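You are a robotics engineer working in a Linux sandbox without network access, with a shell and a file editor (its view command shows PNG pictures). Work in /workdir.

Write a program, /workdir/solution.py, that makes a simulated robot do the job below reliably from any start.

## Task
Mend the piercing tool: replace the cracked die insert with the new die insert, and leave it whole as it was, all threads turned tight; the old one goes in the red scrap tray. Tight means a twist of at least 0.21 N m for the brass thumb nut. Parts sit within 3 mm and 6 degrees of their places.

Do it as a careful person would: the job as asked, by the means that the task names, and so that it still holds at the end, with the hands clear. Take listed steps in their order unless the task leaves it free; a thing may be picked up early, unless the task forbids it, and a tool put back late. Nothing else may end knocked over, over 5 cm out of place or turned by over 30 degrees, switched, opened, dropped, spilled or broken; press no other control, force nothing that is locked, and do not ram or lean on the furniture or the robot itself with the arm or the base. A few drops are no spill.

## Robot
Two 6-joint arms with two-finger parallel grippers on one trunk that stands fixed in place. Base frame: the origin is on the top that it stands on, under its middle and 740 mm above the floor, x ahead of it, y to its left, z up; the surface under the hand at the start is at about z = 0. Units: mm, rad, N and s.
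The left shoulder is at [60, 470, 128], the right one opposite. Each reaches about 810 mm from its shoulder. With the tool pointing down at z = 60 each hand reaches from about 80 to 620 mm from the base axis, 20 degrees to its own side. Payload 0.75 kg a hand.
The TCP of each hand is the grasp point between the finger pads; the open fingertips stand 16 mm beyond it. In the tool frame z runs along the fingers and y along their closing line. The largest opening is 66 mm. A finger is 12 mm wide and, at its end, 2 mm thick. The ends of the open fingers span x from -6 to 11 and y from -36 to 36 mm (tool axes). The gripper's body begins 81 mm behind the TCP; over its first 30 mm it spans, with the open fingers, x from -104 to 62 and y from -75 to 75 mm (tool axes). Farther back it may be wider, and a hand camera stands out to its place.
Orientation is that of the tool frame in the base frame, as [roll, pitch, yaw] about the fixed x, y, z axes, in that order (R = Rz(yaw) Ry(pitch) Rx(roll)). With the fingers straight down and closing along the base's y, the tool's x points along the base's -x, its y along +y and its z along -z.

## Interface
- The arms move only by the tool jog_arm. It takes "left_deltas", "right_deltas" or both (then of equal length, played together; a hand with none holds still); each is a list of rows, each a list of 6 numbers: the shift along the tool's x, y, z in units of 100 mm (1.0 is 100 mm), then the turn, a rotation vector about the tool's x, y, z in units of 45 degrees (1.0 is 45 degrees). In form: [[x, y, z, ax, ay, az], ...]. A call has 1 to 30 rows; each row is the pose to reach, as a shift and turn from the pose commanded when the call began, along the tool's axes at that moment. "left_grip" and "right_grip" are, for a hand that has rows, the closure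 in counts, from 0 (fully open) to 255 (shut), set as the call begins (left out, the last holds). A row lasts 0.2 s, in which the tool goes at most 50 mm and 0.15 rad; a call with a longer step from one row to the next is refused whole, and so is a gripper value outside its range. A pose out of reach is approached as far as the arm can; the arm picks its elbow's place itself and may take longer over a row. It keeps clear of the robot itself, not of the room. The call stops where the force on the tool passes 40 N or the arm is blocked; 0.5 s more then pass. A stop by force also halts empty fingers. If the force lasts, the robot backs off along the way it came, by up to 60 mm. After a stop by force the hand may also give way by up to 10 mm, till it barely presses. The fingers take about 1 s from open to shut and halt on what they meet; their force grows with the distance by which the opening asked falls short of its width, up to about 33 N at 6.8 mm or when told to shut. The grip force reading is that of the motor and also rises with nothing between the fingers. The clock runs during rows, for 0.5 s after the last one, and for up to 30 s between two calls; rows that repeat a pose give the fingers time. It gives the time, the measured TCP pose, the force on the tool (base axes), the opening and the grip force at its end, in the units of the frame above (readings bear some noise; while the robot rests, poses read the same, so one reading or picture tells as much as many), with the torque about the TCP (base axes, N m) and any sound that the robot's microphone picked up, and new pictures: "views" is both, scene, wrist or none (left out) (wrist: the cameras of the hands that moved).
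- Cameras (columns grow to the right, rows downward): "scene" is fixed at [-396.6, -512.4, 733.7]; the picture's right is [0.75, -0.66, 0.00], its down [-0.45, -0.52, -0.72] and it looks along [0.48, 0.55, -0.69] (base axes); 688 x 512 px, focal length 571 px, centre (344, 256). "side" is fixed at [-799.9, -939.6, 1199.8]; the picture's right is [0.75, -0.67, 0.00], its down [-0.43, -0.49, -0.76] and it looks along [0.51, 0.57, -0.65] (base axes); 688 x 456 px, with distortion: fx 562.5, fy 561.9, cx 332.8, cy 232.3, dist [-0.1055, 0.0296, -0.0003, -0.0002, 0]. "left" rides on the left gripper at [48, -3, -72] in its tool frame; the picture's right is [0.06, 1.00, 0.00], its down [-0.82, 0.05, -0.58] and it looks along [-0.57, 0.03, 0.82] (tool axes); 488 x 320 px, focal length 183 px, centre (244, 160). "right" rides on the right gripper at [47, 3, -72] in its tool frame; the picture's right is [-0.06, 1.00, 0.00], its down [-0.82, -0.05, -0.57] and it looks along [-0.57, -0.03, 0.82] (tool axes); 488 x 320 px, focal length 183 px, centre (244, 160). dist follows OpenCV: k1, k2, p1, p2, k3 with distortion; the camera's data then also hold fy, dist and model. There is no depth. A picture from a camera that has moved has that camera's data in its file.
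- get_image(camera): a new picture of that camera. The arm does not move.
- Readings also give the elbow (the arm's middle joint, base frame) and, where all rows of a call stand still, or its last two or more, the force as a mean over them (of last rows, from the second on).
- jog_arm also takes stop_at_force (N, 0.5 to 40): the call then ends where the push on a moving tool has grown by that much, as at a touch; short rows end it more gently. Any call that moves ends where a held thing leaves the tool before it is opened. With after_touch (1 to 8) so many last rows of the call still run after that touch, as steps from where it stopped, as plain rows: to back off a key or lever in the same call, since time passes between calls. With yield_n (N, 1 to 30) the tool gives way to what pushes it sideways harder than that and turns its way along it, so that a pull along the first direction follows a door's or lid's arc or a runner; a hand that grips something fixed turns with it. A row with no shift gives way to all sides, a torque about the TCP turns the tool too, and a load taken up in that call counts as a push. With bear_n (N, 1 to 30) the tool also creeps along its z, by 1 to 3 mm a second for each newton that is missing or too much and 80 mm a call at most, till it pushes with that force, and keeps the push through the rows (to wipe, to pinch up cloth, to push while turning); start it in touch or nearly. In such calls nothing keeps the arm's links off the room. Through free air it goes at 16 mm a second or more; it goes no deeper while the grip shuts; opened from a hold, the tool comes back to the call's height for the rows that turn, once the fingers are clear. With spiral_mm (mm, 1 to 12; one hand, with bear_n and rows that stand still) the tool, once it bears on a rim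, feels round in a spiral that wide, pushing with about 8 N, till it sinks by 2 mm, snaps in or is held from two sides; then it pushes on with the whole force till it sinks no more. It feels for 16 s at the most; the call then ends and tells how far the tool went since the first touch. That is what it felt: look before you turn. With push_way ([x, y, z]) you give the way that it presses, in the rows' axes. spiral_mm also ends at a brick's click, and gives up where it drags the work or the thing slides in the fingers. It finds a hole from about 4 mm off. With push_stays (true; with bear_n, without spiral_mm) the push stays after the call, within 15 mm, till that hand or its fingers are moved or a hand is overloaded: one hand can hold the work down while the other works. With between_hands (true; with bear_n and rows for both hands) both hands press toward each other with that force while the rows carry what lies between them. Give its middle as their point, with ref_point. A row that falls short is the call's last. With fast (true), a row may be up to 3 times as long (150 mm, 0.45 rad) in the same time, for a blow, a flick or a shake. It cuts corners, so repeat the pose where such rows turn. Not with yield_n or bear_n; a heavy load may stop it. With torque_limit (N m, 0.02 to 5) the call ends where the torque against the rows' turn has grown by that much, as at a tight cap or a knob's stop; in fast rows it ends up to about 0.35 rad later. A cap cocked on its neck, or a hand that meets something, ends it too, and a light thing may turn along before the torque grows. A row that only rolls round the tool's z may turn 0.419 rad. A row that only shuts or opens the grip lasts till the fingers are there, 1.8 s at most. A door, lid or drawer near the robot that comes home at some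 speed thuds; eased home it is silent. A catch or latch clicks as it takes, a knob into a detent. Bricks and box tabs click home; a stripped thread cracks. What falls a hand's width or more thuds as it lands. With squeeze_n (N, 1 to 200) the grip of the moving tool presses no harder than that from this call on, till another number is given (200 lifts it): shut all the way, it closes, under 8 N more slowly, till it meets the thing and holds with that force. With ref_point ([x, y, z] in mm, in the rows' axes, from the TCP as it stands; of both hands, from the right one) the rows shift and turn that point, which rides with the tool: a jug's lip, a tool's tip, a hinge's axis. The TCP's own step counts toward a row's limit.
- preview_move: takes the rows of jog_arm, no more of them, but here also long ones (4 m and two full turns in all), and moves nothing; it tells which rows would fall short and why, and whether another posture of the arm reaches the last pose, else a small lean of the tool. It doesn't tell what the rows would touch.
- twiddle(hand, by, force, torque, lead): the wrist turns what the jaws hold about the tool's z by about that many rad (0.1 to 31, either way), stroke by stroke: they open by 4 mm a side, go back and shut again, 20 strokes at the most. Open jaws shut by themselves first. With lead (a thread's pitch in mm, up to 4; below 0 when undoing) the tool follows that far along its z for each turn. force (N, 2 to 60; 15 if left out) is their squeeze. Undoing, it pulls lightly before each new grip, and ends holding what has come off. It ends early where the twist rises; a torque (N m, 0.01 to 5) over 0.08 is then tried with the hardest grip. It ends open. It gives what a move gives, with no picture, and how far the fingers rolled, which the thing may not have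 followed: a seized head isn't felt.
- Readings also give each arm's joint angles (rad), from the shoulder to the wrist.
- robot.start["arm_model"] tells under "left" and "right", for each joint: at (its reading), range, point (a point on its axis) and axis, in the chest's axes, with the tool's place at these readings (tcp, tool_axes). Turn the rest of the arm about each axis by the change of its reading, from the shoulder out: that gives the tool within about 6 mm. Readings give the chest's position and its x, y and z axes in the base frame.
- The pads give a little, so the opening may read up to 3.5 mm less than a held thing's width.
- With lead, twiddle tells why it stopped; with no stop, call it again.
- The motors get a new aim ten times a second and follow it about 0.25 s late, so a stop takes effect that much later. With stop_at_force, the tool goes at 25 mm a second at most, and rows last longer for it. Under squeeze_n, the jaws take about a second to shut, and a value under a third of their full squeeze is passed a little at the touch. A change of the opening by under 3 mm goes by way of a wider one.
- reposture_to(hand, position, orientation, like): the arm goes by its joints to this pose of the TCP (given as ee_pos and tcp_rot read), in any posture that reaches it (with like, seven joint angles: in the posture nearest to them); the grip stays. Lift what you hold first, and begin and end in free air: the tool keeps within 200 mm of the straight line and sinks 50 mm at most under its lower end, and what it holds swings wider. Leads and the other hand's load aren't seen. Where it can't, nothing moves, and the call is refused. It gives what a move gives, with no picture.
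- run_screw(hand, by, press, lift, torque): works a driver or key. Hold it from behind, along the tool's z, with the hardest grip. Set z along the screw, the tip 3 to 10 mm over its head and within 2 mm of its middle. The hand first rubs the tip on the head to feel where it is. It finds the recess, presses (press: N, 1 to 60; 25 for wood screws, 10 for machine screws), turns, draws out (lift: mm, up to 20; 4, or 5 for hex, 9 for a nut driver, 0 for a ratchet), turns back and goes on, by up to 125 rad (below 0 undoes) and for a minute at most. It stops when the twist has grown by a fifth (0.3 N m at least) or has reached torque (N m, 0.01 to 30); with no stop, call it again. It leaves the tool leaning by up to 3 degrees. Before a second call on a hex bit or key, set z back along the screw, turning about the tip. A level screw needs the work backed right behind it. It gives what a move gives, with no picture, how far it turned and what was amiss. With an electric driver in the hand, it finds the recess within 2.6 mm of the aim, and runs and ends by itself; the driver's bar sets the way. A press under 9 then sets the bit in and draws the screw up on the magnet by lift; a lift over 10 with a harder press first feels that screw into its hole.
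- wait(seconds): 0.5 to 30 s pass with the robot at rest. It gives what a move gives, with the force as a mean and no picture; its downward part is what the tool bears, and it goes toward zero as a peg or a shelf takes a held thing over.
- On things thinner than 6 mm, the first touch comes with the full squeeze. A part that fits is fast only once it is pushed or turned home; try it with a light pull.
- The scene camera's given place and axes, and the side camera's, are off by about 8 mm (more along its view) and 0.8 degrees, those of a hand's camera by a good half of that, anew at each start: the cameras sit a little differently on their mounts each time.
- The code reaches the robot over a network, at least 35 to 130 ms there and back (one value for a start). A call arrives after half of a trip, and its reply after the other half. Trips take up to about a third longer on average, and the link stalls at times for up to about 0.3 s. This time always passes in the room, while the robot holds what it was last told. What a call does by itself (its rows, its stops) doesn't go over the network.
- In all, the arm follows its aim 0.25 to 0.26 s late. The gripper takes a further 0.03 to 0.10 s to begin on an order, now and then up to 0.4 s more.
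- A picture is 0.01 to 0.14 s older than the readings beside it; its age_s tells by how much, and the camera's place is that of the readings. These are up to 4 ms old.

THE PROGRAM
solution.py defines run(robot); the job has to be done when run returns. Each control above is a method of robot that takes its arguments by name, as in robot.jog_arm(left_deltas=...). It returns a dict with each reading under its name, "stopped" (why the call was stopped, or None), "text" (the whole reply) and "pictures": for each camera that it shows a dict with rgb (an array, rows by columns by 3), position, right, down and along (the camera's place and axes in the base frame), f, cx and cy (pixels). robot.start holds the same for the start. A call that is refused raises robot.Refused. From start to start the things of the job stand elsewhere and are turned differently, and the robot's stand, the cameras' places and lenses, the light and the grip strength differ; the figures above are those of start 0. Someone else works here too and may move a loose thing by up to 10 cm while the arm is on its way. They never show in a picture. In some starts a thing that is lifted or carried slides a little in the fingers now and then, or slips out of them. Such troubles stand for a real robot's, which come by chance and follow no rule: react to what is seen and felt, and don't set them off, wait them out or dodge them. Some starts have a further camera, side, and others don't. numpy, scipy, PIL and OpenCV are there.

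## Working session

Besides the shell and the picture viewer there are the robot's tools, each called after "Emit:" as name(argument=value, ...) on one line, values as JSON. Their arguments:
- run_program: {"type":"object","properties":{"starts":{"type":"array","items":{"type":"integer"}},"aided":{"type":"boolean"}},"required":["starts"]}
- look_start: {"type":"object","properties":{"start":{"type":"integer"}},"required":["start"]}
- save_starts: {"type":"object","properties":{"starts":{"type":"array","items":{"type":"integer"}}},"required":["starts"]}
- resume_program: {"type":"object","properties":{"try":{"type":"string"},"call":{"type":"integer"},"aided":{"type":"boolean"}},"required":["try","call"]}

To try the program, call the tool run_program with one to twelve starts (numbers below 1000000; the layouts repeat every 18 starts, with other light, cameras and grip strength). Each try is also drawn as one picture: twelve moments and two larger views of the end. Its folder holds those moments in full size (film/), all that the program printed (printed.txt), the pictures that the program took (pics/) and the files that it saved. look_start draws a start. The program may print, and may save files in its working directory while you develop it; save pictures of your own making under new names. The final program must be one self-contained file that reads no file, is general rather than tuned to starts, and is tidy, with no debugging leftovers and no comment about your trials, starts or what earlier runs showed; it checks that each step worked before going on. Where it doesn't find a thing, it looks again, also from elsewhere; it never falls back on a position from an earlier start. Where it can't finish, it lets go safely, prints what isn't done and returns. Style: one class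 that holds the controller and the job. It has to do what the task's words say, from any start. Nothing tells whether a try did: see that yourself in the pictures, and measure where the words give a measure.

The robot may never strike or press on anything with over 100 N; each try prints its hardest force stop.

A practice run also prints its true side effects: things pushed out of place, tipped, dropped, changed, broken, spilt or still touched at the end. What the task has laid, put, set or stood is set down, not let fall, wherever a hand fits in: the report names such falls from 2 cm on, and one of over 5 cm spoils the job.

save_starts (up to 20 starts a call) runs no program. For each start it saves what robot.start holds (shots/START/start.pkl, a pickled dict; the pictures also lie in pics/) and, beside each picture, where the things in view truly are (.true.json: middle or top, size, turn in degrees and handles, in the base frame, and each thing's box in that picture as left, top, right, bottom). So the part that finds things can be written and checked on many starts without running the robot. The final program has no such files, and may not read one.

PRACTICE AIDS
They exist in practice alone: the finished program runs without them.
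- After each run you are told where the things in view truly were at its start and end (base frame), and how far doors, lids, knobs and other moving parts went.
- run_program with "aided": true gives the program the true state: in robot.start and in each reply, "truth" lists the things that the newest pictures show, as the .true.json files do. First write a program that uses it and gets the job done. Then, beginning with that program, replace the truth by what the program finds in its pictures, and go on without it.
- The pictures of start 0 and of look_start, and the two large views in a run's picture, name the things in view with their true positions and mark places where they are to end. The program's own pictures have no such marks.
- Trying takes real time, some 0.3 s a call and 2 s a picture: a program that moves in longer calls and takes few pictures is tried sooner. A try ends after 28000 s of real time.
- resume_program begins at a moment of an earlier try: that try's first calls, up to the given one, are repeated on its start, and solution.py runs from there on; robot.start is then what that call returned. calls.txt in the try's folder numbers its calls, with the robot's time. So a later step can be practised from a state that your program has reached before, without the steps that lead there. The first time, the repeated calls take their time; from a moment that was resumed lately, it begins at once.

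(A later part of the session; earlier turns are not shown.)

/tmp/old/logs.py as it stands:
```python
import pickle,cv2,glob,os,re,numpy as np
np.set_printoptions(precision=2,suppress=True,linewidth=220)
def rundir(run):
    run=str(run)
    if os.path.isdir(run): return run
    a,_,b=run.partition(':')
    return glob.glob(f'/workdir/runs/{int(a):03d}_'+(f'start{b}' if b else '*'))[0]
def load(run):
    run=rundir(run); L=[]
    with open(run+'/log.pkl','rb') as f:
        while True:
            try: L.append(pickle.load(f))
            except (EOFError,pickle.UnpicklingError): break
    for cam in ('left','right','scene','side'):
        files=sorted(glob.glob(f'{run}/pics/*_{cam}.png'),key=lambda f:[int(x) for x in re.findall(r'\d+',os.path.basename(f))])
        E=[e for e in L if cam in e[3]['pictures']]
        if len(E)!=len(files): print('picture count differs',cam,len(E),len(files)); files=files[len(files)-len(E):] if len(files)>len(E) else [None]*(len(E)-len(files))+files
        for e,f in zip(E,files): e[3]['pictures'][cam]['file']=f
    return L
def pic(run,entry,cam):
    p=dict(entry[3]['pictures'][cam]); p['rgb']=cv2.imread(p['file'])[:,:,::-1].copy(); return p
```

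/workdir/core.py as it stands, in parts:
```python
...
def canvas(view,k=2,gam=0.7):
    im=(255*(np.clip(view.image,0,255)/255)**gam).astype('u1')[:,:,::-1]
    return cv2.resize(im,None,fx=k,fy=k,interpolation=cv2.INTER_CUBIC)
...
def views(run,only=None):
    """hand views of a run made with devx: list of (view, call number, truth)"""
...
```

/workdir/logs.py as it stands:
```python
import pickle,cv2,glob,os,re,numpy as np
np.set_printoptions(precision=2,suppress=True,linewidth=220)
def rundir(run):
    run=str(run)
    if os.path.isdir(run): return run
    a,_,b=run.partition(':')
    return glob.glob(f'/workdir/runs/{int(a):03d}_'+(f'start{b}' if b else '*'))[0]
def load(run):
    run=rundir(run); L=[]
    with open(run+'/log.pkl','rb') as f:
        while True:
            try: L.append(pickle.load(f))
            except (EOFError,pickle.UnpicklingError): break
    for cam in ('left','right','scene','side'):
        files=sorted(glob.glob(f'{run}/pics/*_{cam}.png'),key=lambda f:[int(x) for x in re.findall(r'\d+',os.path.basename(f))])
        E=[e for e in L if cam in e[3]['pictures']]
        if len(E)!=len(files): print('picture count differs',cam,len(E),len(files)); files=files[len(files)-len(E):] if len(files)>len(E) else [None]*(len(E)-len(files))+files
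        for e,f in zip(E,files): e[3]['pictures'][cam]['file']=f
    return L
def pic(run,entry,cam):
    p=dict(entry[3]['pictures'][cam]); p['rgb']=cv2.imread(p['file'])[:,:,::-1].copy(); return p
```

Emit:
run_program(starts=[61,62,64,65,66,67,68,69,72,73,75,76], aided=true)

```text
start 61: the program ran to its end; ended at 1316 s after 640 calls; force stops 1, the hardest at 40 N; side effects: none; picture: runs/025_start61/film.png
truly, at the start (base frame, mm): new die insert middle [54.0, -264.0, 9.0], turned -65.0 degrees; stripper plate middle [130.0, 0.0, 53.0], turned -90.0 degrees; piercing punch middle [130.0, 0.0, 68.0], turned -90.0 degrees; spacer bush middle [130.0, 55.0, 36.0], turned -90.0 degrees; spacer bush middle [130.0, -55.0, 36.0], turned -90.0 degrees; brass thumb nut middle [130.0, 55.0, 67.0], turned -90.0 degrees; brass thumb nut middle [130.0, -55.0, 67.0], turned -90.0 degrees; cracked die insert middle [130.0, 0.0, 34.0], turned -90.0 degrees; scrap tray top [130.0, 260.0, 4.0], turned -90.0 degrees; leaflet middle [374.0, 66.0, 133.0], turned -107.0 degrees; red scrap tray middle [130.0, 260.0, 15.0], turned -90.0 degrees
truly, at the end (base frame, mm): new die insert middle [130.0, 0.0, 34.0], turned -90.0 degrees; stripper plate middle [130.0, 0.0, 53.0], turned -90.0 degrees; piercing punch middle [130.0, 1.0, 68.0], turned -90.0 degrees; spacer bush middle [130.0, 55.0, 36.0], turned -90.0 degrees; spacer bush middle [130.0, -55.0, 36.0], turned -90.0 degrees; brass thumb nut middle [130.0, 55.0, 67.0], turned -93.0 degrees; brass thumb nut middle [130.0, -55.0, 67.0], turned -116.0 degrees; cracked die insert middle [131.0, 238.0, 13.0], turned -90.0 degrees; scrap tray top [131.0, 259.0, 4.0], turned -90.0 degrees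; red scrap tray middle [131.0, 259.0, 15.0], turned -90.0 degrees; leaflet middle [374.0, 66.0, 133.0], turned -107.0 degrees
Trying again: the right arm was stopped: stopped in row 12 (right hand): the force on the tool passed its limit at 40 N (the readings are from after the stop); the commanded pose is now the measured one.

start 62: the program ran to its end; ended at 1217 s after 590 calls; force stops 0; side effects: none; picture: runs/025_start62/film.png
truly, at the start (base frame, mm): new die insert middle [128.0, -231.0, 9.0], turned 68.0 degrees; stripper plate middle [130.0, 0.0, 53.0], turned -90.0 degrees; piercing punch middle [130.0, 0.0, 68.0], turned -90.0 degrees; spacer bush middle [130.0, -55.0, 36.0], turned -90.0 degrees; brass thumb nut middle [130.0, 55.0, 67.0], turned -90.0 degrees; brass thumb nut middle [130.0, -55.0, 67.0], turned -90.0 degrees; cracked die insert middle [130.0, 0.0, 34.0], turned -90.0 degrees; scrap tray top [130.0, 260.0, 4.0], turned -90.0 degrees; leaflet middle [390.0, -100.0, 133.0], turned -72.0 degrees; red scrap tray middle [130.0, 260.0, 15.0], turned -90.0 degrees
truly, at the end (base frame, mm): new die insert middle [130.0, 0.0, 34.0], turned 90.0 degrees; stripper plate middle [129.0, 0.0, 53.0], turned -90.0 degrees; piercing punch middle [129.0, 1.0, 68.0], turned -90.0 degrees; spacer bush middle [130.0, -55.0, 36.0], turned -90.0 degrees; brass thumb nut middle [130.0, 55.0, 67.0], turned -90.0 degrees; brass thumb nut middle [130.0, -55.0, 67.0], turned -87.0 degrees; cracked die insert middle [130.0, 239.0, 13.0], turned -90.0 degrees; scrap tray top [130.0, 259.0, 4.0], turned -90.0 degrees; leaflet middle [390.0, -100.0, 133.0], turned -72.0 degrees; red scrap tray middle [130.0, 259.0,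 15.0], turned -90.0 degrees

start 64: the program ran to its end; ended at 1261 s after 644 calls; force stops 0; side effects: none; picture: runs/025_start64/film.png
truly, at the start (base frame, mm): new die insert middle [292.0, -82.0, 9.0], turned 16.0 degrees; stripper plate middle [180.0, -50.0, 53.0], turned -90.0 degrees; piercing punch middle [180.0, -50.0, 68.0], turned -90.0 degrees; spacer bush middle [180.0, 5.0, 36.0], turned -90.0 degrees; spacer bush middle [180.0, -105.0, 36.0], turned -90.0 degrees; brass thumb nut middle [180.0, 5.0, 67.0], turned -90.0 degrees; brass thumb nut middle [180.0, -105.0, 67.0], turned -90.0 degrees; cracked die insert middle [180.0, -50.0, 34.0], turned -90.0 degrees; scrap tray top [180.0, 210.0, 4.0], turned -90.0 degrees; leaflet middle [491.0, -27.0, 133.0], turned -106.0 degrees; red scrap tray middle [180.0, 210.0, 15.0], turned -90.0 degrees
truly, at the end (base frame, mm): new die insert middle [180.0, -50.0, 34.0], turned 90.0 degrees; stripper plate middle [179.0, -50.0, 53.0], turned -90.0 degrees; piercing punch middle [180.0, -50.0, 68.0], turned -90.0 degrees; spacer bush middle [180.0, 5.0, 36.0], turned -90.0 degrees; spacer bush middle [180.0, -105.0, 36.0], turned -90.0 degrees; brass thumb nut middle [180.0, 5.0, 67.0], turned 170.0 degrees; brass thumb nut middle [180.0, -105.0, 67.0], turned -134.0 degrees; cracked die insert middle [180.0, 229.0, 13.0], turned -45.0 degrees; scrap tray top [181.0, 209.0, 4.0], turned -90.0 degrees; red scrap tray middle [181.0, 209.0, 15.0], turned -90.0 degrees; leaflet middle [491.0, -27.0, 133.0], turned -106.0 degrees

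start 65: the program ran to its end; ended at 1278 s after 636 calls; force stops 0; side effects: none; picture: runs/025_start65/film.png
truly, at the start (base frame, mm): new die insert middle [216.0, -300.0, 9.0], turned 139.0 degrees; stripper plate middle [180.0, 0.0, 53.0], turned -90.0 degrees; piercing punch middle [180.0, 0.0, 68.0], turned -90.0 degrees; spacer bush middle [180.0, 55.0, 36.0], turned -90.0 degrees; spacer bush middle [180.0, -55.0, 36.0], turned -90.0 degrees; brass thumb nut middle [180.0, 55.0, 67.0], turned -90.0 degrees; brass thumb nut middle [180.0, -55.0, 67.0], turned -90.0 degrees; cracked die insert middle [180.0, 0.0, 34.0], turned -90.0 degrees; scrap tray top [180.0, 260.0, 4.0], turned -90.0 degrees; leaflet middle [399.0, 28.0, 133.0], turned -101.0 degrees; red scrap tray middle [180.0, 260.0, 15.0], turned -90.0 degrees
truly, at the end (base frame, mm): new die insert middle [180.0, 0.0, 34.0], turned -90.0 degrees; stripper plate middle [180.0, -1.0, 53.0], turned -90.0 degrees; piercing punch middle [180.0, 0.0, 68.0], turned -90.0 degrees; spacer bush middle [180.0, 55.0, 36.0], turned -90.0 degrees; spacer bush middle [180.0, -55.0, 36.0], turned -90.0 degrees; brass thumb nut middle [180.0, 55.0, 67.0], turned -116.0 degrees; brass thumb nut middle [180.0, -55.0, 67.0], turned -120.0 degrees; cracked die insert middle [181.0, 259.0, 13.0], turned -45.0 degrees; scrap tray top [181.0, 259.0, 4.0], turned -90.0 degrees; red scrap tray middle [181.0, 259.0, 15.0], turned -90.0 degrees; leaflet middle [399.0, 28.0, 133.0], turned -101.0 degrees

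start 66: the program ran to its end; ended at 1257 s after 623 calls; force stops 0; side effects: none; picture: runs/025_start66/film.png
truly, at the start (base frame, mm): new die insert middle [-1.0, -207.0, 9.0], turned -2.0 degrees; stripper plate middle [130.0, 0.0, 53.0], turned -90.0 degrees; piercing punch middle [130.0, 0.0, 68.0], turned -90.0 degrees; spacer bush middle [130.0, 55.0, 36.0], turned -90.0 degrees; spacer bush middle [130.0, -55.0, 36.0], turned -90.0 degrees; brass thumb nut middle [130.0, 55.0, 67.0], turned -90.0 degrees; brass thumb nut middle [130.0, -55.0, 67.0], turned -90.0 degrees; cracked die insert middle [130.0, 0.0, 34.0], turned -90.0 degrees; scrap tray top [130.0, 260.0, 4.0], turned -90.0 degrees; leaflet middle [360.0, -47.0, 133.0], turned -98.0 degrees; red scrap tray middle [130.0, 260.0, 15.0], turned -90.0 degrees
truly, at the end (base frame, mm): new die insert middle [130.0, 0.0, 34.0], turned -90.0 degrees; stripper plate middle [129.0, 0.0, 53.0], turned -90.0 degrees; piercing punch middle [130.0, 0.0, 68.0], turned -90.0 degrees; spacer bush middle [130.0, 55.0, 36.0], turned -90.0 degrees; spacer bush middle [130.0, -55.0, 36.0], turned -90.0 degrees; brass thumb nut middle [130.0, 55.0, 67.0], turned -86.0 degrees; brass thumb nut middle [130.0, -55.0, 67.0], turned -105.0 degrees; cracked die insert middle [130.0, 238.0, 13.0], turned -90.0 degrees; scrap tray top [130.0, 260.0, 4.0], turned -90.0 degrees; red scrap tray middle [130.0, 260.0, 15.0], turned -90.0 degrees; leaflet middle [360.0, -47.0, 133.0], turned -98.0 degrees

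start 67: the program ran to its end; ended at 1279 s after 627 calls; force stops 0; side effects: none; picture: runs/025_start67/film.png
truly, at the start (base frame, mm): new die insert middle [109.0, -228.0, 9.0], turned 47.0 degrees; stripper plate middle [180.0, -50.0, 53.0], turned -90.0 degrees; piercing punch middle [180.0, -50.0, 68.0], turned -90.0 degrees; spacer bush middle [180.0, 5.0, 36.0], turned -90.0 degrees; spacer bush middle [180.0, -105.0, 36.0], turned -90.0 degrees; brass thumb nut middle [180.0, 5.0, 67.0], turned -90.0 degrees; brass thumb nut middle [180.0, -105.0, 67.0], turned -90.0 degrees; cracked die insert middle [180.0, -50.0, 34.0], turned -90.0 degrees; scrap tray top [180.0, 210.0, 4.0], turned -90.0 degrees; leaflet middle [433.0, 7.0, 133.0], turned -87.0 degrees; red scrap tray middle [180.0, 210.0, 15.0], turned -90.0 degrees
truly, at the end (base frame, mm): new die insert middle [180.0, -50.0, 34.0], turned 90.0 degrees; stripper plate middle [180.0, -50.0, 53.0], turned -90.0 degrees; piercing punch middle [180.0, -50.0, 68.0], turned -90.0 degrees; spacer bush middle [180.0, 5.0, 36.0], turned -90.0 degrees; spacer bush middle [180.0, -105.0, 36.0], turned -90.0 degrees; brass thumb nut middle [180.0, 5.0, 67.0], turned -160.0 degrees; brass thumb nut middle [180.0, -105.0, 67.0], turned -120.0 degrees; cracked die insert middle [180.0, 229.0, 13.0], turned -45.0 degrees; scrap tray top [180.0, 210.0, 4.0], turned -90.0 degrees; red scrap tray middle [180.0, 210.0, 15.0], turned -90.0 degrees; leaflet middle [433.0, 7.0, 133.0], turned -87.0 degrees

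start 68: the program ran to its end; ended at 1275 s after 656 calls; force stops 0; side effects: none; picture: runs/025_start68/film.png
truly, at the start (base frame, mm): new die insert middle [41.0, -150.0, 9.0], turned -122.0 degrees; stripper plate middle [180.0, 0.0, 53.0], turned -90.0 degrees; piercing punch middle [180.0, 0.0, 68.0], turned -90.0 degrees; spacer bush middle [180.0, 55.0, 36.0], turned -90.0 degrees; spacer bush middle [180.0, -55.0, 36.0], turned -90.0 degrees; brass thumb nut middle [180.0, 55.0, 67.0], turned -90.0 degrees; brass thumb nut middle [180.0, -55.0, 67.0], turned -90.0 degrees; cracked die insert middle [180.0, 0.0, 34.0], turned -90.0 degrees; scrap tray top [180.0, 260.0, 4.0], turned -90.0 degrees; leaflet middle [428.0, -112.0, 133.0], turned -77.0 degrees; red scrap tray middle [180.0, 260.0, 15.0], turned -90.0 degrees
truly, at the end (base frame, mm): new die insert middle [180.0, 0.0, 34.0], turned -90.0 degrees; stripper plate middle [180.0, -1.0, 53.0], turned -90.0 degrees; piercing punch middle [180.0, 0.0, 68.0], turned -90.0 degrees; spacer bush middle [180.0, 55.0, 36.0], turned -90.0 degrees; spacer bush middle [180.0, -55.0, 36.0], turned -90.0 degrees; brass thumb nut middle [180.0, 55.0, 67.0], turned -101.0 degrees; brass thumb nut middle [180.0, -55.0, 67.0], turned -165.0 degrees; cracked die insert middle [180.0, 279.0, 13.0], turned -45.0 degrees; scrap tray top [180.0, 260.0, 4.0], turned -90.0 degrees; red scrap tray middle [180.0, 260.0, 15.0], turned -90.0 degrees; leaflet middle [428.0, -112.0, 133.0], turned -77.0 degrees

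start 69: the program ran to its end; ended at 1219 s after 615 calls; force stops 0; side effects: none; picture: runs/025_start69/film.png
truly, at the start (base frame, mm): new die insert middle [261.0, 173.0, 9.0], turned 104.0 degrees; stripper plate middle [120.0, 50.0, 53.0], turned 90.0 degrees; piercing punch middle [120.0, 50.0, 68.0], turned 90.0 degrees; spacer bush middle [120.0, -5.0, 36.0], turned 90.0 degrees; spacer bush middle [120.0, 105.0, 36.0], turned 90.0 degrees; brass thumb nut middle [120.0, -5.0, 67.0], turned 90.0 degrees; brass thumb nut middle [120.0, 105.0, 67.0], turned 90.0 degrees; cracked die insert middle [120.0, 50.0, 34.0], turned 90.0 degrees; scrap tray top [120.0, -210.0, 4.0], turned 90.0 degrees; red scrap tray middle [120.0, -210.0, 15.0], turned 90.0 degrees
truly, at the end (base frame, mm): new die insert middle [120.0, 50.0, 34.0], turned 90.0 degrees; stripper plate middle [120.0, 49.0, 53.0], turned 90.0 degrees; piercing punch middle [121.0, 50.0, 68.0], turned 90.0 degrees; brass thumb nut middle [120.0, -5.0, 67.0], turned 18.0 degrees; brass thumb nut middle [120.0, 105.0, 67.0], turned 90.0 degrees; cracked die insert middle [121.0, -188.0, 13.0], turned 90.0 degrees; red scrap tray middle [120.0, -210.0, 15.0], turned 90.0 degrees

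start 72: the program crashed; ended at 720 s after 342 calls; force stops 0; side effects: none; picture: runs/025_start72/film.png
truly, at the start (base frame, mm): new die insert middle [9.0, -334.0, 9.0], turned -44.0 degrees; stripper plate middle [130.0, 0.0, 53.0], turned -90.0 degrees; piercing punch middle [130.0, 0.0, 68.0], turned -90.0 degrees; spacer bush middle [130.0, -55.0, 36.0], turned -90.0 degrees; brass thumb nut middle [130.0, 55.0, 67.0], turned -90.0 degrees; brass thumb nut middle [130.0, -55.0, 67.0], turned -90.0 degrees; cracked die insert middle [130.0, 0.0, 34.0], turned -90.0 degrees; scrap tray top [130.0, 260.0, 4.0], turned -90.0 degrees; leaflet middle [428.0, 74.0, 133.0], turned -107.0 degrees; red scrap tray middle [130.0, 260.0, 15.0], turned -90.0 degrees
truly, at the end (base frame, mm): new die insert middle [130.0, 0.0, 34.0], turned 90.0 degrees; stripper plate middle [301.0, 175.0, 6.0], turned -91.0 degrees; piercing punch middle [201.0, -199.0, 30.0], turned -90.0 degrees; spacer bush middle [130.0, 55.0, 36.0], turned -90.0 degrees; spacer bush middle [130.0, -55.0, 36.0], turned -90.0 degrees; brass thumb nut middle [220.0, 73.0, 8.0], turned 6.0 degrees; brass thumb nut middle [85.0, -148.0, 8.0], turned -63.0 degrees; cracked die insert middle [131.0, 239.0, 13.0], turned -90.0 degrees; scrap tray top [130.0, 259.0, 4.0], turned -90.0 degrees; leaflet middle [428.0, 74.0, 133.0], turned -107.0 degrees; red scrap tray middle [130.0, 259.0, 15.0], turned -90.0 degrees
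Trying again: the stripper plate isn't where it was.
Traceback (most recent call last):
  File "solution.py", line 1667, in run
    X(Rec(robot)).work()
    ~~~~~~~~~~~~~~~~~~^^
  File "solution.py", line 1578, in work
    self.persist(*steps[0][1:])
    ~~~~~~~~~~~~^^^^^^^^^^^^^^^
  File "solution.py", line 1569, in persist
    return step(*arguments)
  File "solution.py", line 1660, in f
    try: return getattr(Mender,name)(s,*a,**k)
                ~~~~~~~~~~~~~~~~~~~~^^^^^^^^^^
  File "solution.py", line 1454, in bring
    self.find_again(part)
    ~~~~~~~~~~~~~~~^^^^^^
  File "solution.py", line 1437, in find_again
    self.locate(part)
    ~~~~~~~~~~~^^^^^^
  File "solution.py", line 1660, in f
    try: return getattr(Mender,name)(s,*a,**k)
                ~~~~~~~~~~~~~~~~~~~~^^^^^^^^^^
  File "solution.py", line 1176, in locate
    for one in found[:4] + [Record(T=last)] * thing.fallen:
                           ~~~~~~~~~~~~~~~~~^~~~~~~~~~~~~~
TypeError: can't multiply sequence by non-int of type 'numpy.bool'

start 73: the program ran to its end; ended at 1341 s after 650 calls; force stops 0; side effects: none; picture: runs/025_start73/film.png
truly, at the start (base frame, mm): new die insert middle [217.0, 155.0, 9.0], turned -34.0 degrees; stripper plate middle [120.0, 50.0, 53.0], turned 90.0 degrees; piercing punch middle [120.0, 50.0, 68.0], turned 90.0 degrees; spacer bush middle [120.0, 105.0, 36.0], turned 90.0 degrees; brass thumb nut middle [120.0, -5.0, 67.0], turned 90.0 degrees; brass thumb nut middle [120.0, 105.0, 67.0], turned 90.0 degrees; cracked die insert middle [120.0, 50.0, 34.0], turned 90.0 degrees; scrap tray top [120.0, -210.0, 4.0], turned 90.0 degrees; red scrap tray middle [120.0, -210.0, 15.0], turned 90.0 degrees
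truly, at the end (base frame, mm): new die insert middle [120.0, 50.0, 34.0], turned -90.0 degrees; stripper plate middle [119.0, 50.0, 53.0], turned 90.0 degrees; piercing punch middle [119.0, 50.0, 68.0], turned 91.0 degrees; spacer bush middle [120.0, 105.0, 36.0], turned 90.0 degrees; brass thumb nut middle [120.0, -5.0, 67.0], turned -30.0 degrees; brass thumb nut middle [120.0, 105.0, 67.0], turned 67.0 degrees; cracked die insert middle [120.0, -188.0, 13.0], turned 90.0 degrees; scrap tray top [120.0, -209.0, 4.0], turned 90.0 degrees; red scrap tray middle [120.0, -209.0, 15.0], turned 90.0 degrees

start 75: the program ran to its end; ended at 1321 s after 640 calls; force stops 0; side effects: none; picture: runs/025_start75/film.png
truly, at the start (base frame, mm): new die insert middle [23.0, -293.0, 9.0], turned 58.0 degrees; stripper plate middle [130.0, 0.0, 53.0], turned -90.0 degrees; piercing punch middle [130.0, 0.0, 68.0], turned -90.0 degrees; spacer bush middle [130.0, 55.0, 36.0], turned -90.0 degrees; spacer bush middle [130.0, -55.0, 36.0], turned -90.0 degrees; brass thumb nut middle [130.0, 55.0, 67.0], turned -90.0 degrees; brass thumb nut middle [130.0, -55.0, 67.0], turned -90.0 degrees; cracked die insert middle [130.0, 0.0, 34.0], turned -90.0 degrees; scrap tray top [130.0, 260.0, 4.0], turned -90.0 degrees; leaflet middle [394.0, 80.0, 133.0], turned -88.0 degrees; red scrap tray middle [130.0, 260.0, 15.0], turned -90.0 degrees
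truly, at the end (base frame, mm): new die insert middle [130.0, 0.0, 34.0], turned -90.0 degrees; stripper plate middle [130.0, 0.0, 53.0], turned -90.0 degrees; piercing punch middle [130.0, 0.0, 68.0], turned -90.0 degrees; spacer bush middle [130.0, 55.0, 36.0], turned -90.0 degrees; spacer bush middle [130.0, -55.0, 36.0], turned -90.0 degrees; brass thumb nut middle [130.0, 55.0, 67.0], turned -95.0 degrees; brass thumb nut middle [130.0, -55.0, 67.0], turned -90.0 degrees; cracked die insert middle [130.0, 240.0, 13.0], turned -90.0 degrees; scrap tray top [130.0, 260.0, 4.0], turned -90.0 degrees; red scrap tray middle [130.0, 260.0, 15.0], turned -90.0 degrees; leaflet middle [394.0, 80.0, 133.0], turned -88.0 degrees
Trying again: the punch isn't where it was.

start 76: the program ran to its end; ended at 1536 s after 716 calls; force stops 1, the hardest at 40 N; side effects: none; picture: runs/025_start76/film.png
truly, at the start (base frame, mm): new die insert middle [116.0, -321.0, 9.0], turned -167.0 degrees; stripper plate middle [130.0, 0.0, 53.0], turned -90.0 degrees; piercing punch middle [130.0, 0.0, 68.0], turned -90.0 degrees; spacer bush middle [130.0, 55.0, 36.0], turned -90.0 degrees; spacer bush middle [130.0, -55.0, 36.0], turned -90.0 degrees; brass thumb nut middle [130.0, 55.0, 67.0], turned -90.0 degrees; brass thumb nut middle [130.0, -55.0, 67.0], turned -90.0 degrees; cracked die insert middle [130.0, 0.0, 34.0], turned -90.0 degrees; scrap tray top [130.0, 260.0, 4.0], turned -90.0 degrees; leaflet middle [424.0, -119.0, 133.0], turned -76.0 degrees; red scrap tray middle [130.0, 260.0, 15.0], turned -90.0 degrees
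truly, at the end (base frame, mm): new die insert middle [130.0, 0.0, 34.0], turned 90.0 degrees; stripper plate middle [129.0, -1.0, 53.0], turned -90.0 degrees; piercing punch middle [129.0, 0.0, 68.0], turned -90.0 degrees; spacer bush middle [130.0, 55.0, 36.0], turned -90.0 degrees; spacer bush middle [130.0, -55.0, 36.0], turned -90.0 degrees; brass thumb nut middle [130.0, 55.0, 67.0], turned -108.0 degrees; brass thumb nut middle [130.0, -55.0, 67.0], turned 77.0 degrees; cracked die insert middle [130.0, 238.0, 13.0], turned -90.0 degrees; scrap tray top [131.0, 259.0, 4.0], turned -90.0 degrees; leaflet middle [424.0, -119.0, 133.0], turned -76.0 degrees; red scrap tray middle [131.0, 259.0, 15.0], turned -90.0 degrees
```

```bash
cd /workdir; python3 rep.py 25 | cut -c1-330; for s in 61 76; do grep -B9 -m1 "passed its limit at 40" runs/025_start$s/dev.txt | cut -c1-160; echo; done
```

```text
== /025_start61 calls 639 ["59 screw InterruptedError('the right arm was stopped: stopped in row 12 "]
  mates pun1 new1 str1 fir1 sec1 pun1 | lifts [-1.6, -1.8, -1.1, -2.4, -0.4, -1.6] | downs [1, 2, 1, 2] | maxFz 25 | tight ['0.40', '0.53']
  held | 3 | fir@144 0.84 [-0.4  0.5  7.2] | fir@146 0.78 [-0.8  1.  -2.1] | new@310 0.90 [-0.6  2.5  1.6]
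   ['stopped in row 12 (right hand): the force on the tool passed its limit at 40 N (the readings are from after the stop); the']
== /025_start62 calls 589 []
  mates pun1 new1 str1 fir1 sec1 pun1 | lifts [0.0, -0.4, -2.2, -2.4, -2.4, -0.2] | downs [2, 2, 2, 2] | maxFz 25 | tight ['0.42', '0.41']
  held | 1 | fir@134 0.92 [-1.1  2.4  0.2]
== /025_start64 calls 643 []
  mates pun1 new1 str1 fir1 sec1 pun1 | lifts [-2.0, -0.5, -1.1, -2.0, -2.4, -1.9] | downs [2, 2, 2, 2] | maxFz 23 | tight ['0.44', '0.44']
  held | 1 | fir@369 0.91 [-1.8 -0.8 -0.2]
== /025_start65 calls 635 []
  mates pun1 new2 str1 fir1 sec1 pun1 | lifts [-1.7, -1.7, -0.1, -2.0, -0.5, -2.1] | downs [2, 1, 1, 2] | maxFz 28 | tight ['0.41', '0.41']
== /025_start66 calls 621 []
  mates pun1 new1 str1 fir1 sec1 pun1 | lifts [-0.7, -2.4, -2.1, -4.7, -3.3, -1.5] | downs [2, 1, 2, 1] | maxFz 20 | tight ['0.43', '0.46']
  held | 1 | sec@487 0.99 [-2.7 -0.  -0.1]
== /025_start67 calls 626 []
  mates pun1 new1 str1 fir1 sec1 pun1 | lifts [0.1, 1.0, 3.0, -0.2, -0.3, -0.6] | downs [2, 2, 2, 1] | maxFz 20 | tight ['0.44', '0.46']
== /025_start68 calls 655 []
  mates pun1 new2 str1 fir1 sec1 pun2 | lifts [-1.8, -1.6, -1.1, -3.1, -2.7, -2.6] | downs [2, 2, 1, 1] | maxFz 22 | tight ['0.47', '0.42']
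== /025_start69 calls 615 []
  mates pun1 new1 str1 fir1 sec1 pun1 | lifts [-2.7, 0.1, -1.5, -4.5, 0.2, -2.8] | downs [2, 2, 2, 1] | maxFz 26 | tight ['0.46', '0.44']
== /025_start72 calls 340 ['338 pick InterruptedError("the stripper plate isn\'t where it was")', '342 locate TypeError("can\'t multiply sequence by non-int of type \'numpy.']
  mates pun1 new1 | lifts [0.4, -1.0, -1.9, -0.8, -2.1] | downs [1, 2, 2, 2, 2] | maxFz 27 | tight []
  held | 1 | new@301 0.90 [ 0.1  0.7 -5.8]
  low ['strippe 0.54']
== /025_start73 calls 650 []
  mates pun1 new1 str3 fir1 sec1 pun1 | lifts [-2.0, -0.2, -1.8, -3.2, -1.5, -1.0] | downs [2, 2, 2, 2] | maxFz 26 | tight ['0.41', '0.42']
== /025_start75 calls 639 ['610 pick InterruptedError("the punch isn\'t where it was")']
  mates pun1 new1 str1 fir1 sec1 pun1 | lifts [-0.6, -1.3, -0.6, -2.7, -1.5, -2.4] | downs [2, 2, 2, 1, 2] | maxFz 19 | tight ['0.41', '0.40']
  held | 1 | sec@497 0.97 [-2.2  0.1 -0.1]
== /025_start76 calls 715 []
  mates pun1 new1 str3 fir1 fir1 sec1 pun1 | lifts [-0.7, -0.8, -2.7, -4.6, -2.3, -1.6] | downs [2, 2, 2, 2, 1] | maxFz 27 | tight ['0.43', '0.41']
  held | 3 | fir@138 0.88 [-1.3  2.6  0.2] | str@373 0.96 [-0.2  0.2  5.7] | sec@587 0.92 [ 1.5 -3.4 -0.3]
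   ['stopped in row 7 (right hand): the force on the tool passed its limit at 40 N (the readings are from after the stop); the']
     49 move r 8 (-55.0 0.0 82.5 | 33.4) miss [ 1.6 -0.7  1.3 -0.1 -0.2  0.3] Fz -0 o 41.8
     50 look r 0.96 225 [ 0.5  0.  -0.1 -0.4  0.  -0.2]
       nut 0.00 -> -0.27 TRUE [130.0, -55.0, 67.0] yaw -90.0 tilt 0
     51 move r 3 (-55.0 0.0 77.2 | 33.4) miss [-0.3 -0.4 -0.7  0.  -0.1 -0. ] Fz 1 o 41.8
     53 roll -4.45 (-55.4 0.1 77.2 | -72.3) twist -0.02 o 27.6
     56 roll 4.44 (-52.7 36.1 74.6 | 38.5) twist 0.87 o 39.7
     57 look r 0.80 294 [ 0.2 -0.5  0.7  0.6  1.2 -0.3]
       nut 0.61 -> 0.80 TRUE [130.0, -55.0, 68.0] yaw 169.0 tilt 0
     58 move r 12 (-55.0 0.0 78.3 | 33.4) miss [ 3.2 36.1 -2.9  3.7  0.1  2.6] Fz -5 o 38.8
   # 59 ['stopped in row 12 (right hand): the force on the tool passed its limit at 40 N (the readings are from after the stop); the commanded pose is now the m

431 SCREW first thumb nut -1 cpu 136
431 REST left cpu 136
431 TRAVEL right (-55.0 0.0 126.5 | 37.2) cpu 136
     433 move r 29 (-55.0 0.0 126.5 | 37.2) miss [-1.4  2.6 -1.8  0.   0.3 -0.1] Fz -2 o 65.9
     434 look r 0.87 300 [-0.5 -1.3  2.   1.2  0.1  0.7]
     435 move r 8 (-55.0 0.0 89.5 | 37.2) miss [ 1.9 -0.4  1.  -0.  -0.3 -0. ] Fz 2 o 41.9
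     436 look r 0.92 289 [ 0.7  0.5 -1.  -0.6  0.2 -0.1]
       nut 7.00 -> 7.75 TRUE [130.0, -55.0, 74.0] yaw -69.0 tilt 0
     437 move r 2 (-55.0 0.0 85.3 | 37.2) miss [-0.2  0.1  0.3  0.1  0.  -0. ] Fz -2 o 41.9
   # 439 ['stopped in row 7 (right hand): the force on the tool passed its limit at 40 N (the readings are from after the stop); the commanded pose is now the m
```

```bash
cd /workdir; awk '/^[0-9]+ MATE right piercing tool/{n++} {a[NR]=$0} /^431 SCREW/{for(i=NR-8;i<NR;i++)print a[i]}' runs/025_start76/dev.txt | cut -c1-170; grep -A14 -m1 "passed its limit at 40" runs/025_start76/dev.txt | cut -c1-140; echo; grep -A8 -m1 "passed its limit at 40" runs/025_start61/dev.txt | cut -c1-140; python3 - <<'EOF'
from core import *
for st,rng in ((61,range(51,61)),(76,range(437,443))):
    for n,name,kw,r in load('25:%d'%st):
        if n in rng and name=='jog_arm': print(n,np.array(r['right_ee_pos']),np.array(r['right_contact_force']),np.array(r['right_moment']),np.array(r['right_joint angles']),r['right_elbow'])
EOF
```

```text
     429 move l 20 (416.8 -219.8 190.0 | 79.7) miss [ 0.5  0.5 -0.1  0.3  0.  -0.2] Fz 0 o 65.9
429 TRAVEL right (-153.3 -25.3 146.4 | -178.3) cpu 97
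     430 move r 16 (-153.3 -25.3 146.4 | -178.3) miss [-0.1 -0.6  0.4  0.1  0.1  0. ] Fz 2 o 65.9
     431 look r 0.87 289 [ 1.3 -0.3  1.9 -0.1  0.3  0.2]
   traces 431 first thumb nut f183 18s ['0.91 70 [130. -58.  76.] t4', '0.64 21 [126. -77.  53.] t11', '0.60 15 [122. -95.  32.] t18', '0.59 14 [125. -96.  35.] t42']
   traces 431 first thumb nut f183 18s ['0.80 44 [130. -62.  77.] t5', '0.80 39 [130. -60.  77.] t56', '0.71 15 [138. -47.  61.] t77', '0.62 19 [125. -41.  58.] t41']
       offers ['0.86 z75 t0', '0.86 z75 t1', '0.86 z75 t1', '0.85 z75 t0', '0.45 z78 t73', '0.45 z78 t73']
       recognise first thumb nut True [129.5 -59.3  74.7] yaw 0 tilt 0 TRUE [130.0, -55.0, 74.0] yaw -69.0 tilt 0
   # 439 ['stopped in row 7 (right hand): the force on the tool passed its limit at 40 N (the readings are from after the stop); the command
     439 roll -4.45 (-64.5 19.1 85.7 | 122.8) twist 0.09 o 0.0
     442 roll 1.45 (-53.7 29.2 82.0 | 43.9) twist 0.99 o 43.5
     443 look r 0.82 388 [ 0.2 -0.  -0.5 -0.  -0.2 -0.2]
       nut 7.00 -> 7.35 TRUE [130.0, -55.0, 74.0] yaw -123.0 tilt 0
     444 move r 10 (-55.0 0.0 84.9 | 37.2) miss [ 0.9 -5.3 -0.8 -0.5 -0.2 -0.6] Fz -2 o 41.3
     445 move r 2 (-55.0 0.0 84.9 | 37.2) miss [ 0.4 -1.3 -0.5 -0.2  0.  -0.3] Fz -2 o 41.3
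     446 move r 1 (-55.0 0.0 84.9 | 37.2) miss [ 0.4 -0.4 -0.4  0.   0.1 -0.2] Fz -2 o 41.3
     448 roll -4.45 (-55.1 -0.7 85.1 | -68.5) twist 0.06 o 27.8
     451 roll 4.44 (-54.8 -0.9 80.1 | 37.7) twist 0.06 o 41.6
     452 look r 0.87 275 [ 0.2  0.4 -0.  -0.5  0.1 -0.4]
       nut 7.00 -> 7.39 TRUE [130.0, -55.0, 74.0] yaw 81.0 tilt 0
     453 move r 7 (-54.7 -1.2 122.0 | 37.6) miss [ 1.1 -0.6 -2.   0.1  0.2 -0. ] Fz -0 o 41.6
453 PICK first thumb nut ('right', 150, 0) cpu 138
453 REST left cpu 138

   # 59 ['stopped in row 12 (right hand): the force on the tool passed its limit at 40 N (the readings are from after the stop); the command
!! 59 screw InterruptedError('the right arm was stopped: stopped in row 12 (right hand): the force on the tool passed its limit at 40 N (the
59 RECOVER cpu 44
     61 move r 7 (-51.3 42.6 118.6 | 37.6) miss [-1.4 -2.7 -5.3 -0.5  0.8 -0.1] Fz -2 o 55.5
61 BRING first thumb nut None cpu 44
61 SCREW first thumb nut -1 cpu 44
61 REST left cpu 44
61 TRAVEL right (-55.0 0.0 120.3 | 33.4) cpu 44
     62 move r 2 (-55.0 0.0 120.3 | 33.4) miss [ 0.1 -1.3 -1.2 -0.1  0.2 -0.3] Fz -1 o 65.9
51 [127.  -52.9  78.8] [0.5 2.1 1.2] [-0.16  0.11 -0.11] [1.4  0.29 0.   1.69 0.03 1.14 2.38] [84.9, -329.2, 397.9]
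52 [126.6 -52.9  78.8] [-0.2  3.6  0.9] [-0.35  0.07 -0.03] [1.4  0.29 0.   1.69 0.03 1.14 2.38] [84.9, -329.2, 397.9]
53 [126.7 -52.9  79.3] [ 0.7 10.8  1.4] [-0.47  0.03 -0.01] [ 1.4   0.29  0.    1.69  0.03  1.14 -2.06] [84.9, -329.2, 397.9]
54 [126.6 -52.9  79.3] [ 1.8  9.  11.2] [-0.36  0.1   0.03] [ 1.4   0.29  0.    1.69  0.03  1.14 -2.06] [84.9, -329.2, 397.9]
55 [126.7 -52.6  79.2] [0.4 4.9 1.6] [-0.34  0.15 -0.03] [ 1.4   0.29  0.    1.69  0.03  1.14 -2.06] [84.9, -329.2, 397.9]
56 [ 90.8 -50.4  77. ] [-23.8   0.2  -0.2] [-0.45  0.09  0.91] [1.46 0.29 0.   1.7  0.09 1.14 2.33] [75.9, -328.2, 398.0]
58 [ 90.7 -49.2  77.1] [-21.7   1.   -4.6] [0.34 0.74 0.16] [1.46 0.3  0.   1.68 0.09 1.16 2.37] [76.0, -324.9, 396.9]
59 [ 89.2 -49.1  78.4] [-2.1 -1.4 -0.9] [ 0.25 -0.01  0.  ] [1.48 0.3  0.   1.68 0.06 1.16 2.38] [74.0, -325.1, 396.9]
60 [ 84.1 -48.8  78.2] [-4.4  0.2  1.2] [0.13 0.12 0.08] [1.49 0.3  0.   1.68 0.06 1.16 2.38] [72.0, -325.1, 397.0]
437 [129.6 -55.1  85. ] [-0.3 -0.6 -1.9] [ 0.37  0.05 -0.02] [ 1.41  0.29  0.    1.67 -0.    1.19  2.31] [84.1, -328.0, 398.0]
438 [129.4 -54.7  84.9] [ 2.6 13.4  3.9] [-0.42  0.08  0.01] [1.41 0.29 0.   1.67 0.   1.18 2.31] [84.1, -328.0, 398.0]
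439 [111.  -64.   85.2] [-5.1 -8.5 -1.2] [-0.33 -0.08  0.1 ] [1.43 0.28 0.   1.68 0.03 1.23 0.83] [79.2, -330.0, 398.8]
440 [111.  -64.   85.1] [-3.8 -4.7 10.1] [-0.36 -0.08  0.05] [1.43 0.28 0.   1.68 0.03 1.23 0.83] [79.2, -330.0, 398.8]
441 [111.4 -64.   85.2] [ 0.2 -3.8 -1.5] [0.23 0.06 0.  ] [1.43 0.28 0.   1.68 0.03 1.23 0.83] [79.2, -330.0, 398.8]
442 [100.6 -53.6  81.5] [-8.6 15.6 -4.9] [-0.69  0.1   1.02] [1.45 0.3  0.   1.67 0.04 1.19 2.21] [76.9, -325.9, 397.0]
```

```bash
cd /workdir; ls runs/025_start61/film | head -20; grep -h -m1 -A8 "SCREW first" runs/02[05]*/dev.txt | grep -o "TRAVEL right.*)" | tr '\n' ' '; echo; for d in runs/02[05]*; do echo -n "${d: -2}: "; grep -m2 " roll " $d/dev.txt | cut -c9-62 | tr '\n' ' '; echo; done; python3 - <<'EOF'
from core import *
L=load('25:61'); print(L[56][3]['text'][:300]); print(L[55][3]['t'],L[56][3]['t'],L[52][3]['t'],L[53][3]['t']); print(np.array(L[56][2]['right_deltas'])[[0,1,-1]])
ims=[canvas(v,1) for v in views('25:61',[50,57])+views('25:76',[443])]
cv2.imwrite('v/a.png',np.hstack(ims))
EOF
```

```text
00_0s.png
01_66s.png
02_115s.png
03_165s.png
04_231s.png
05_322s.png
06_402s.png
07_561s.png
08_785s.png
09_978s.png
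10_1146s.png
11_1316s.png
TRAVEL right (-55.0 0.0 119.5 | 25.5) TRAVEL right (-55.0 0.0 119.5 | 37.3) TRAVEL right (-55.0 0.0 119.5 | 27.8) TRAVEL right (-55.0 -0.0 119.5 | 36.5) TRAVEL right (-55.0 0.0 119.5 | 34.1) TRAVEL right (-55.0 -0.0 119.5 | 36.6) TRAVEL right (-55.0 0.0 119.5 | 25.6) TRAVEL right (-55.0 0.0 119.5 | 8.4) TRAVEL right (-55.0 0.0 119.5 | 33.4) TRAVEL right (-55.0 0.0 119.5 | 35.3) TRAVEL right (-55.0 0.0 119.5 | 25.1) TRAVEL right (-55.0 0.0 119.5 | 27.8) TRAVEL right (-55.0 -0.0 119.5 | 34.9) TRAVEL right (-55.0 0.0 119.5 | 25.1) TRAVEL right (-55.0 0.0 119.5 | 29.9) TRAVEL right (-55.0 0.0 119.5 | 35.2) TRAVEL right (-55.0 0.0 119.5 | 22.8) TRAVEL right (-55.0 0.0 119.5 | 36.8) TRAVEL right (-55.0 0.0 119.5 | 37.2) 
38: roll -4.45 (-55.3 -0.5 78.0 | -80.4) twist -0.00 o 27. roll 4.44 (-56.5 -0.3 76.2 | 26.1) twist 0.01 o 42.1 
39: roll -4.45 (-55.1 0.4 78.6 | -68.3) twist -0.09 o 28.9 roll 4.44 (-56.0 1.5 78.0 | 38.1) twist -0.09 o 41.8 
41: roll -4.45 (-55.3 -0.7 77.6 | -77.7) twist 0.00 o 27.0 roll 4.45 (-56.7 1.7 76.0 | 28.7) twist 0.15 o 42.1 
42: roll -4.45 (-55.7 -0.4 78.1 | -69.5) twist -0.08 o 28. roll 4.43 (-56.2 0.7 76.3 | 37.3) twist 0.00 o 41.6 
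43: roll -4.45 (-55.2 0.9 78.0 | -71.9) twist -0.11 o 28.4 roll 4.43 (-52.1 35.9 75.4 | 38.2) twist 0.46 o 39.4 
44: roll -4.45 (-55.7 -1.6 79.5 | -69.2) twist 0.02 o 28.2 roll 4.44 (-56.6 0.0 76.2 | 36.9) twist -0.00 o 42.2 
46: roll -4.45 (-55.0 0.1 76.9 | -80.4) twist -0.07 o 26.9 roll 4.43 (-53.9 3.2 76.0 | 26.9) twist 0.19 o 41.9 
51: roll -4.45 (-55.1 1.2 78.8 | 111.3) twist -0.09 o 28.3 roll 4.43 (-53.9 2.1 75.8 | -142.0) twist 0.06 o 42.2 
70: roll -4.45 (-54.7 0.3 79.1 | -97.2) twist -0.05 o 28.7 roll 4.44 (-56.2 1.6 76.0 | 8.8) twist 0.02 o 41.6 
61: roll -4.45 (-55.4 0.1 77.2 | -72.3) twist -0.02 o 27.6 roll 4.44 (-52.7 36.1 74.6 | 38.5) twist 0.87 o 39.7 
62: roll -4.45 (-55.5 -1.4 79.4 | -70.3) twist -0.03 o 28. roll 4.44 (-56.4 -0.8 77.3 | 35.4) twist 0.01 o 42.0 
64: roll -4.45 (-55.1 0.5 78.2 | -80.9) twist -0.11 o 27.0 roll 4.43 (-55.3 1.3 75.8 | 25.9) twist -0.05 o 42.0 
65: roll -4.45 (-55.5 -0.5 78.2 | -77.8) twist 0.04 o 27.0 roll 4.44 (-57.2 -0.1 76.1 | 28.4) twist 0.02 o 42.2 
66: roll -4.45 (-55.6 -1.2 78.8 | -71.1) twist -0.09 o 28. roll 4.44 (-57.0 1.1 75.7 | 35.5) twist 0.01 o 42.0 
67: roll -4.45 (-55.4 -0.9 78.4 | -80.7) twist -0.03 o 27. roll 4.44 (-56.2 -0.1 76.0 | 25.4) twist -0.03 o 42.0 
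68: roll -4.45 (-54.9 -1.2 77.5 | -75.9) twist 0.00 o 27.4 roll 4.44 (-55.7 1.2 75.8 | 30.6) twist -0.05 o 42.5 
69: roll -4.45 (-54.4 0.1 78.2 | 110.8) twist -0.04 o 28.8 roll 4.44 (-54.5 -0.5 75.3 | -142.9) twist 0.02 o 41.6 
72: roll -4.45 (-55.3 -1.1 78.3 | -70.7) twist -0.08 o 28. roll 4.44 (-56.3 -0.1 76.2 | 35.9) twist 0.04 o 42.1 
73: roll -4.45 (-55.7 -1.5 78.2 | -83.1) twist -0.04 o 26. roll 4.44 (-57.0 -0.6 75.8 | 23.4) twist 0.02 o 42.0 
75: roll -4.45 (-51.7 -2.9 76.5 | -68.7) twist -0.01 o 28. roll 4.45 (-56.4 -0.0 74.6 | 37.1) twist 0.03 o 41.8 
76: roll -4.45 (-54.9 -1.3 78.5 | -68.1) twist -0.02 o 28. roll 4.45 (-54.9 0.7 75.9 | 37.9) twist 0.00 o 42.1 
t: 167.6
left_ee_pos: [369.8, 402.2, 192.2]
left_tcp_rot: [3.098, 0.037, 2.854]
left_contact_force: [-0.5, -0.6, -0.2]
left_moment: [-0.03, 0.01, -0.01]
left_opening: 65.9
left_finger_force: 0.1
left_joint angles: [0.241, -0.155, 0.0, 1.868, -0.042, 1.393, -0.04]
left_elbow: [72.1, 467.0, 434.0]
rig
164.8 167.6 158.2 161.4
[[0.   0.   0.   0.   0.   0.51]
 [0.   0.   0.   0.   0.   1.03]
 [0.   0.   0.   0.   0.   5.65]]
```

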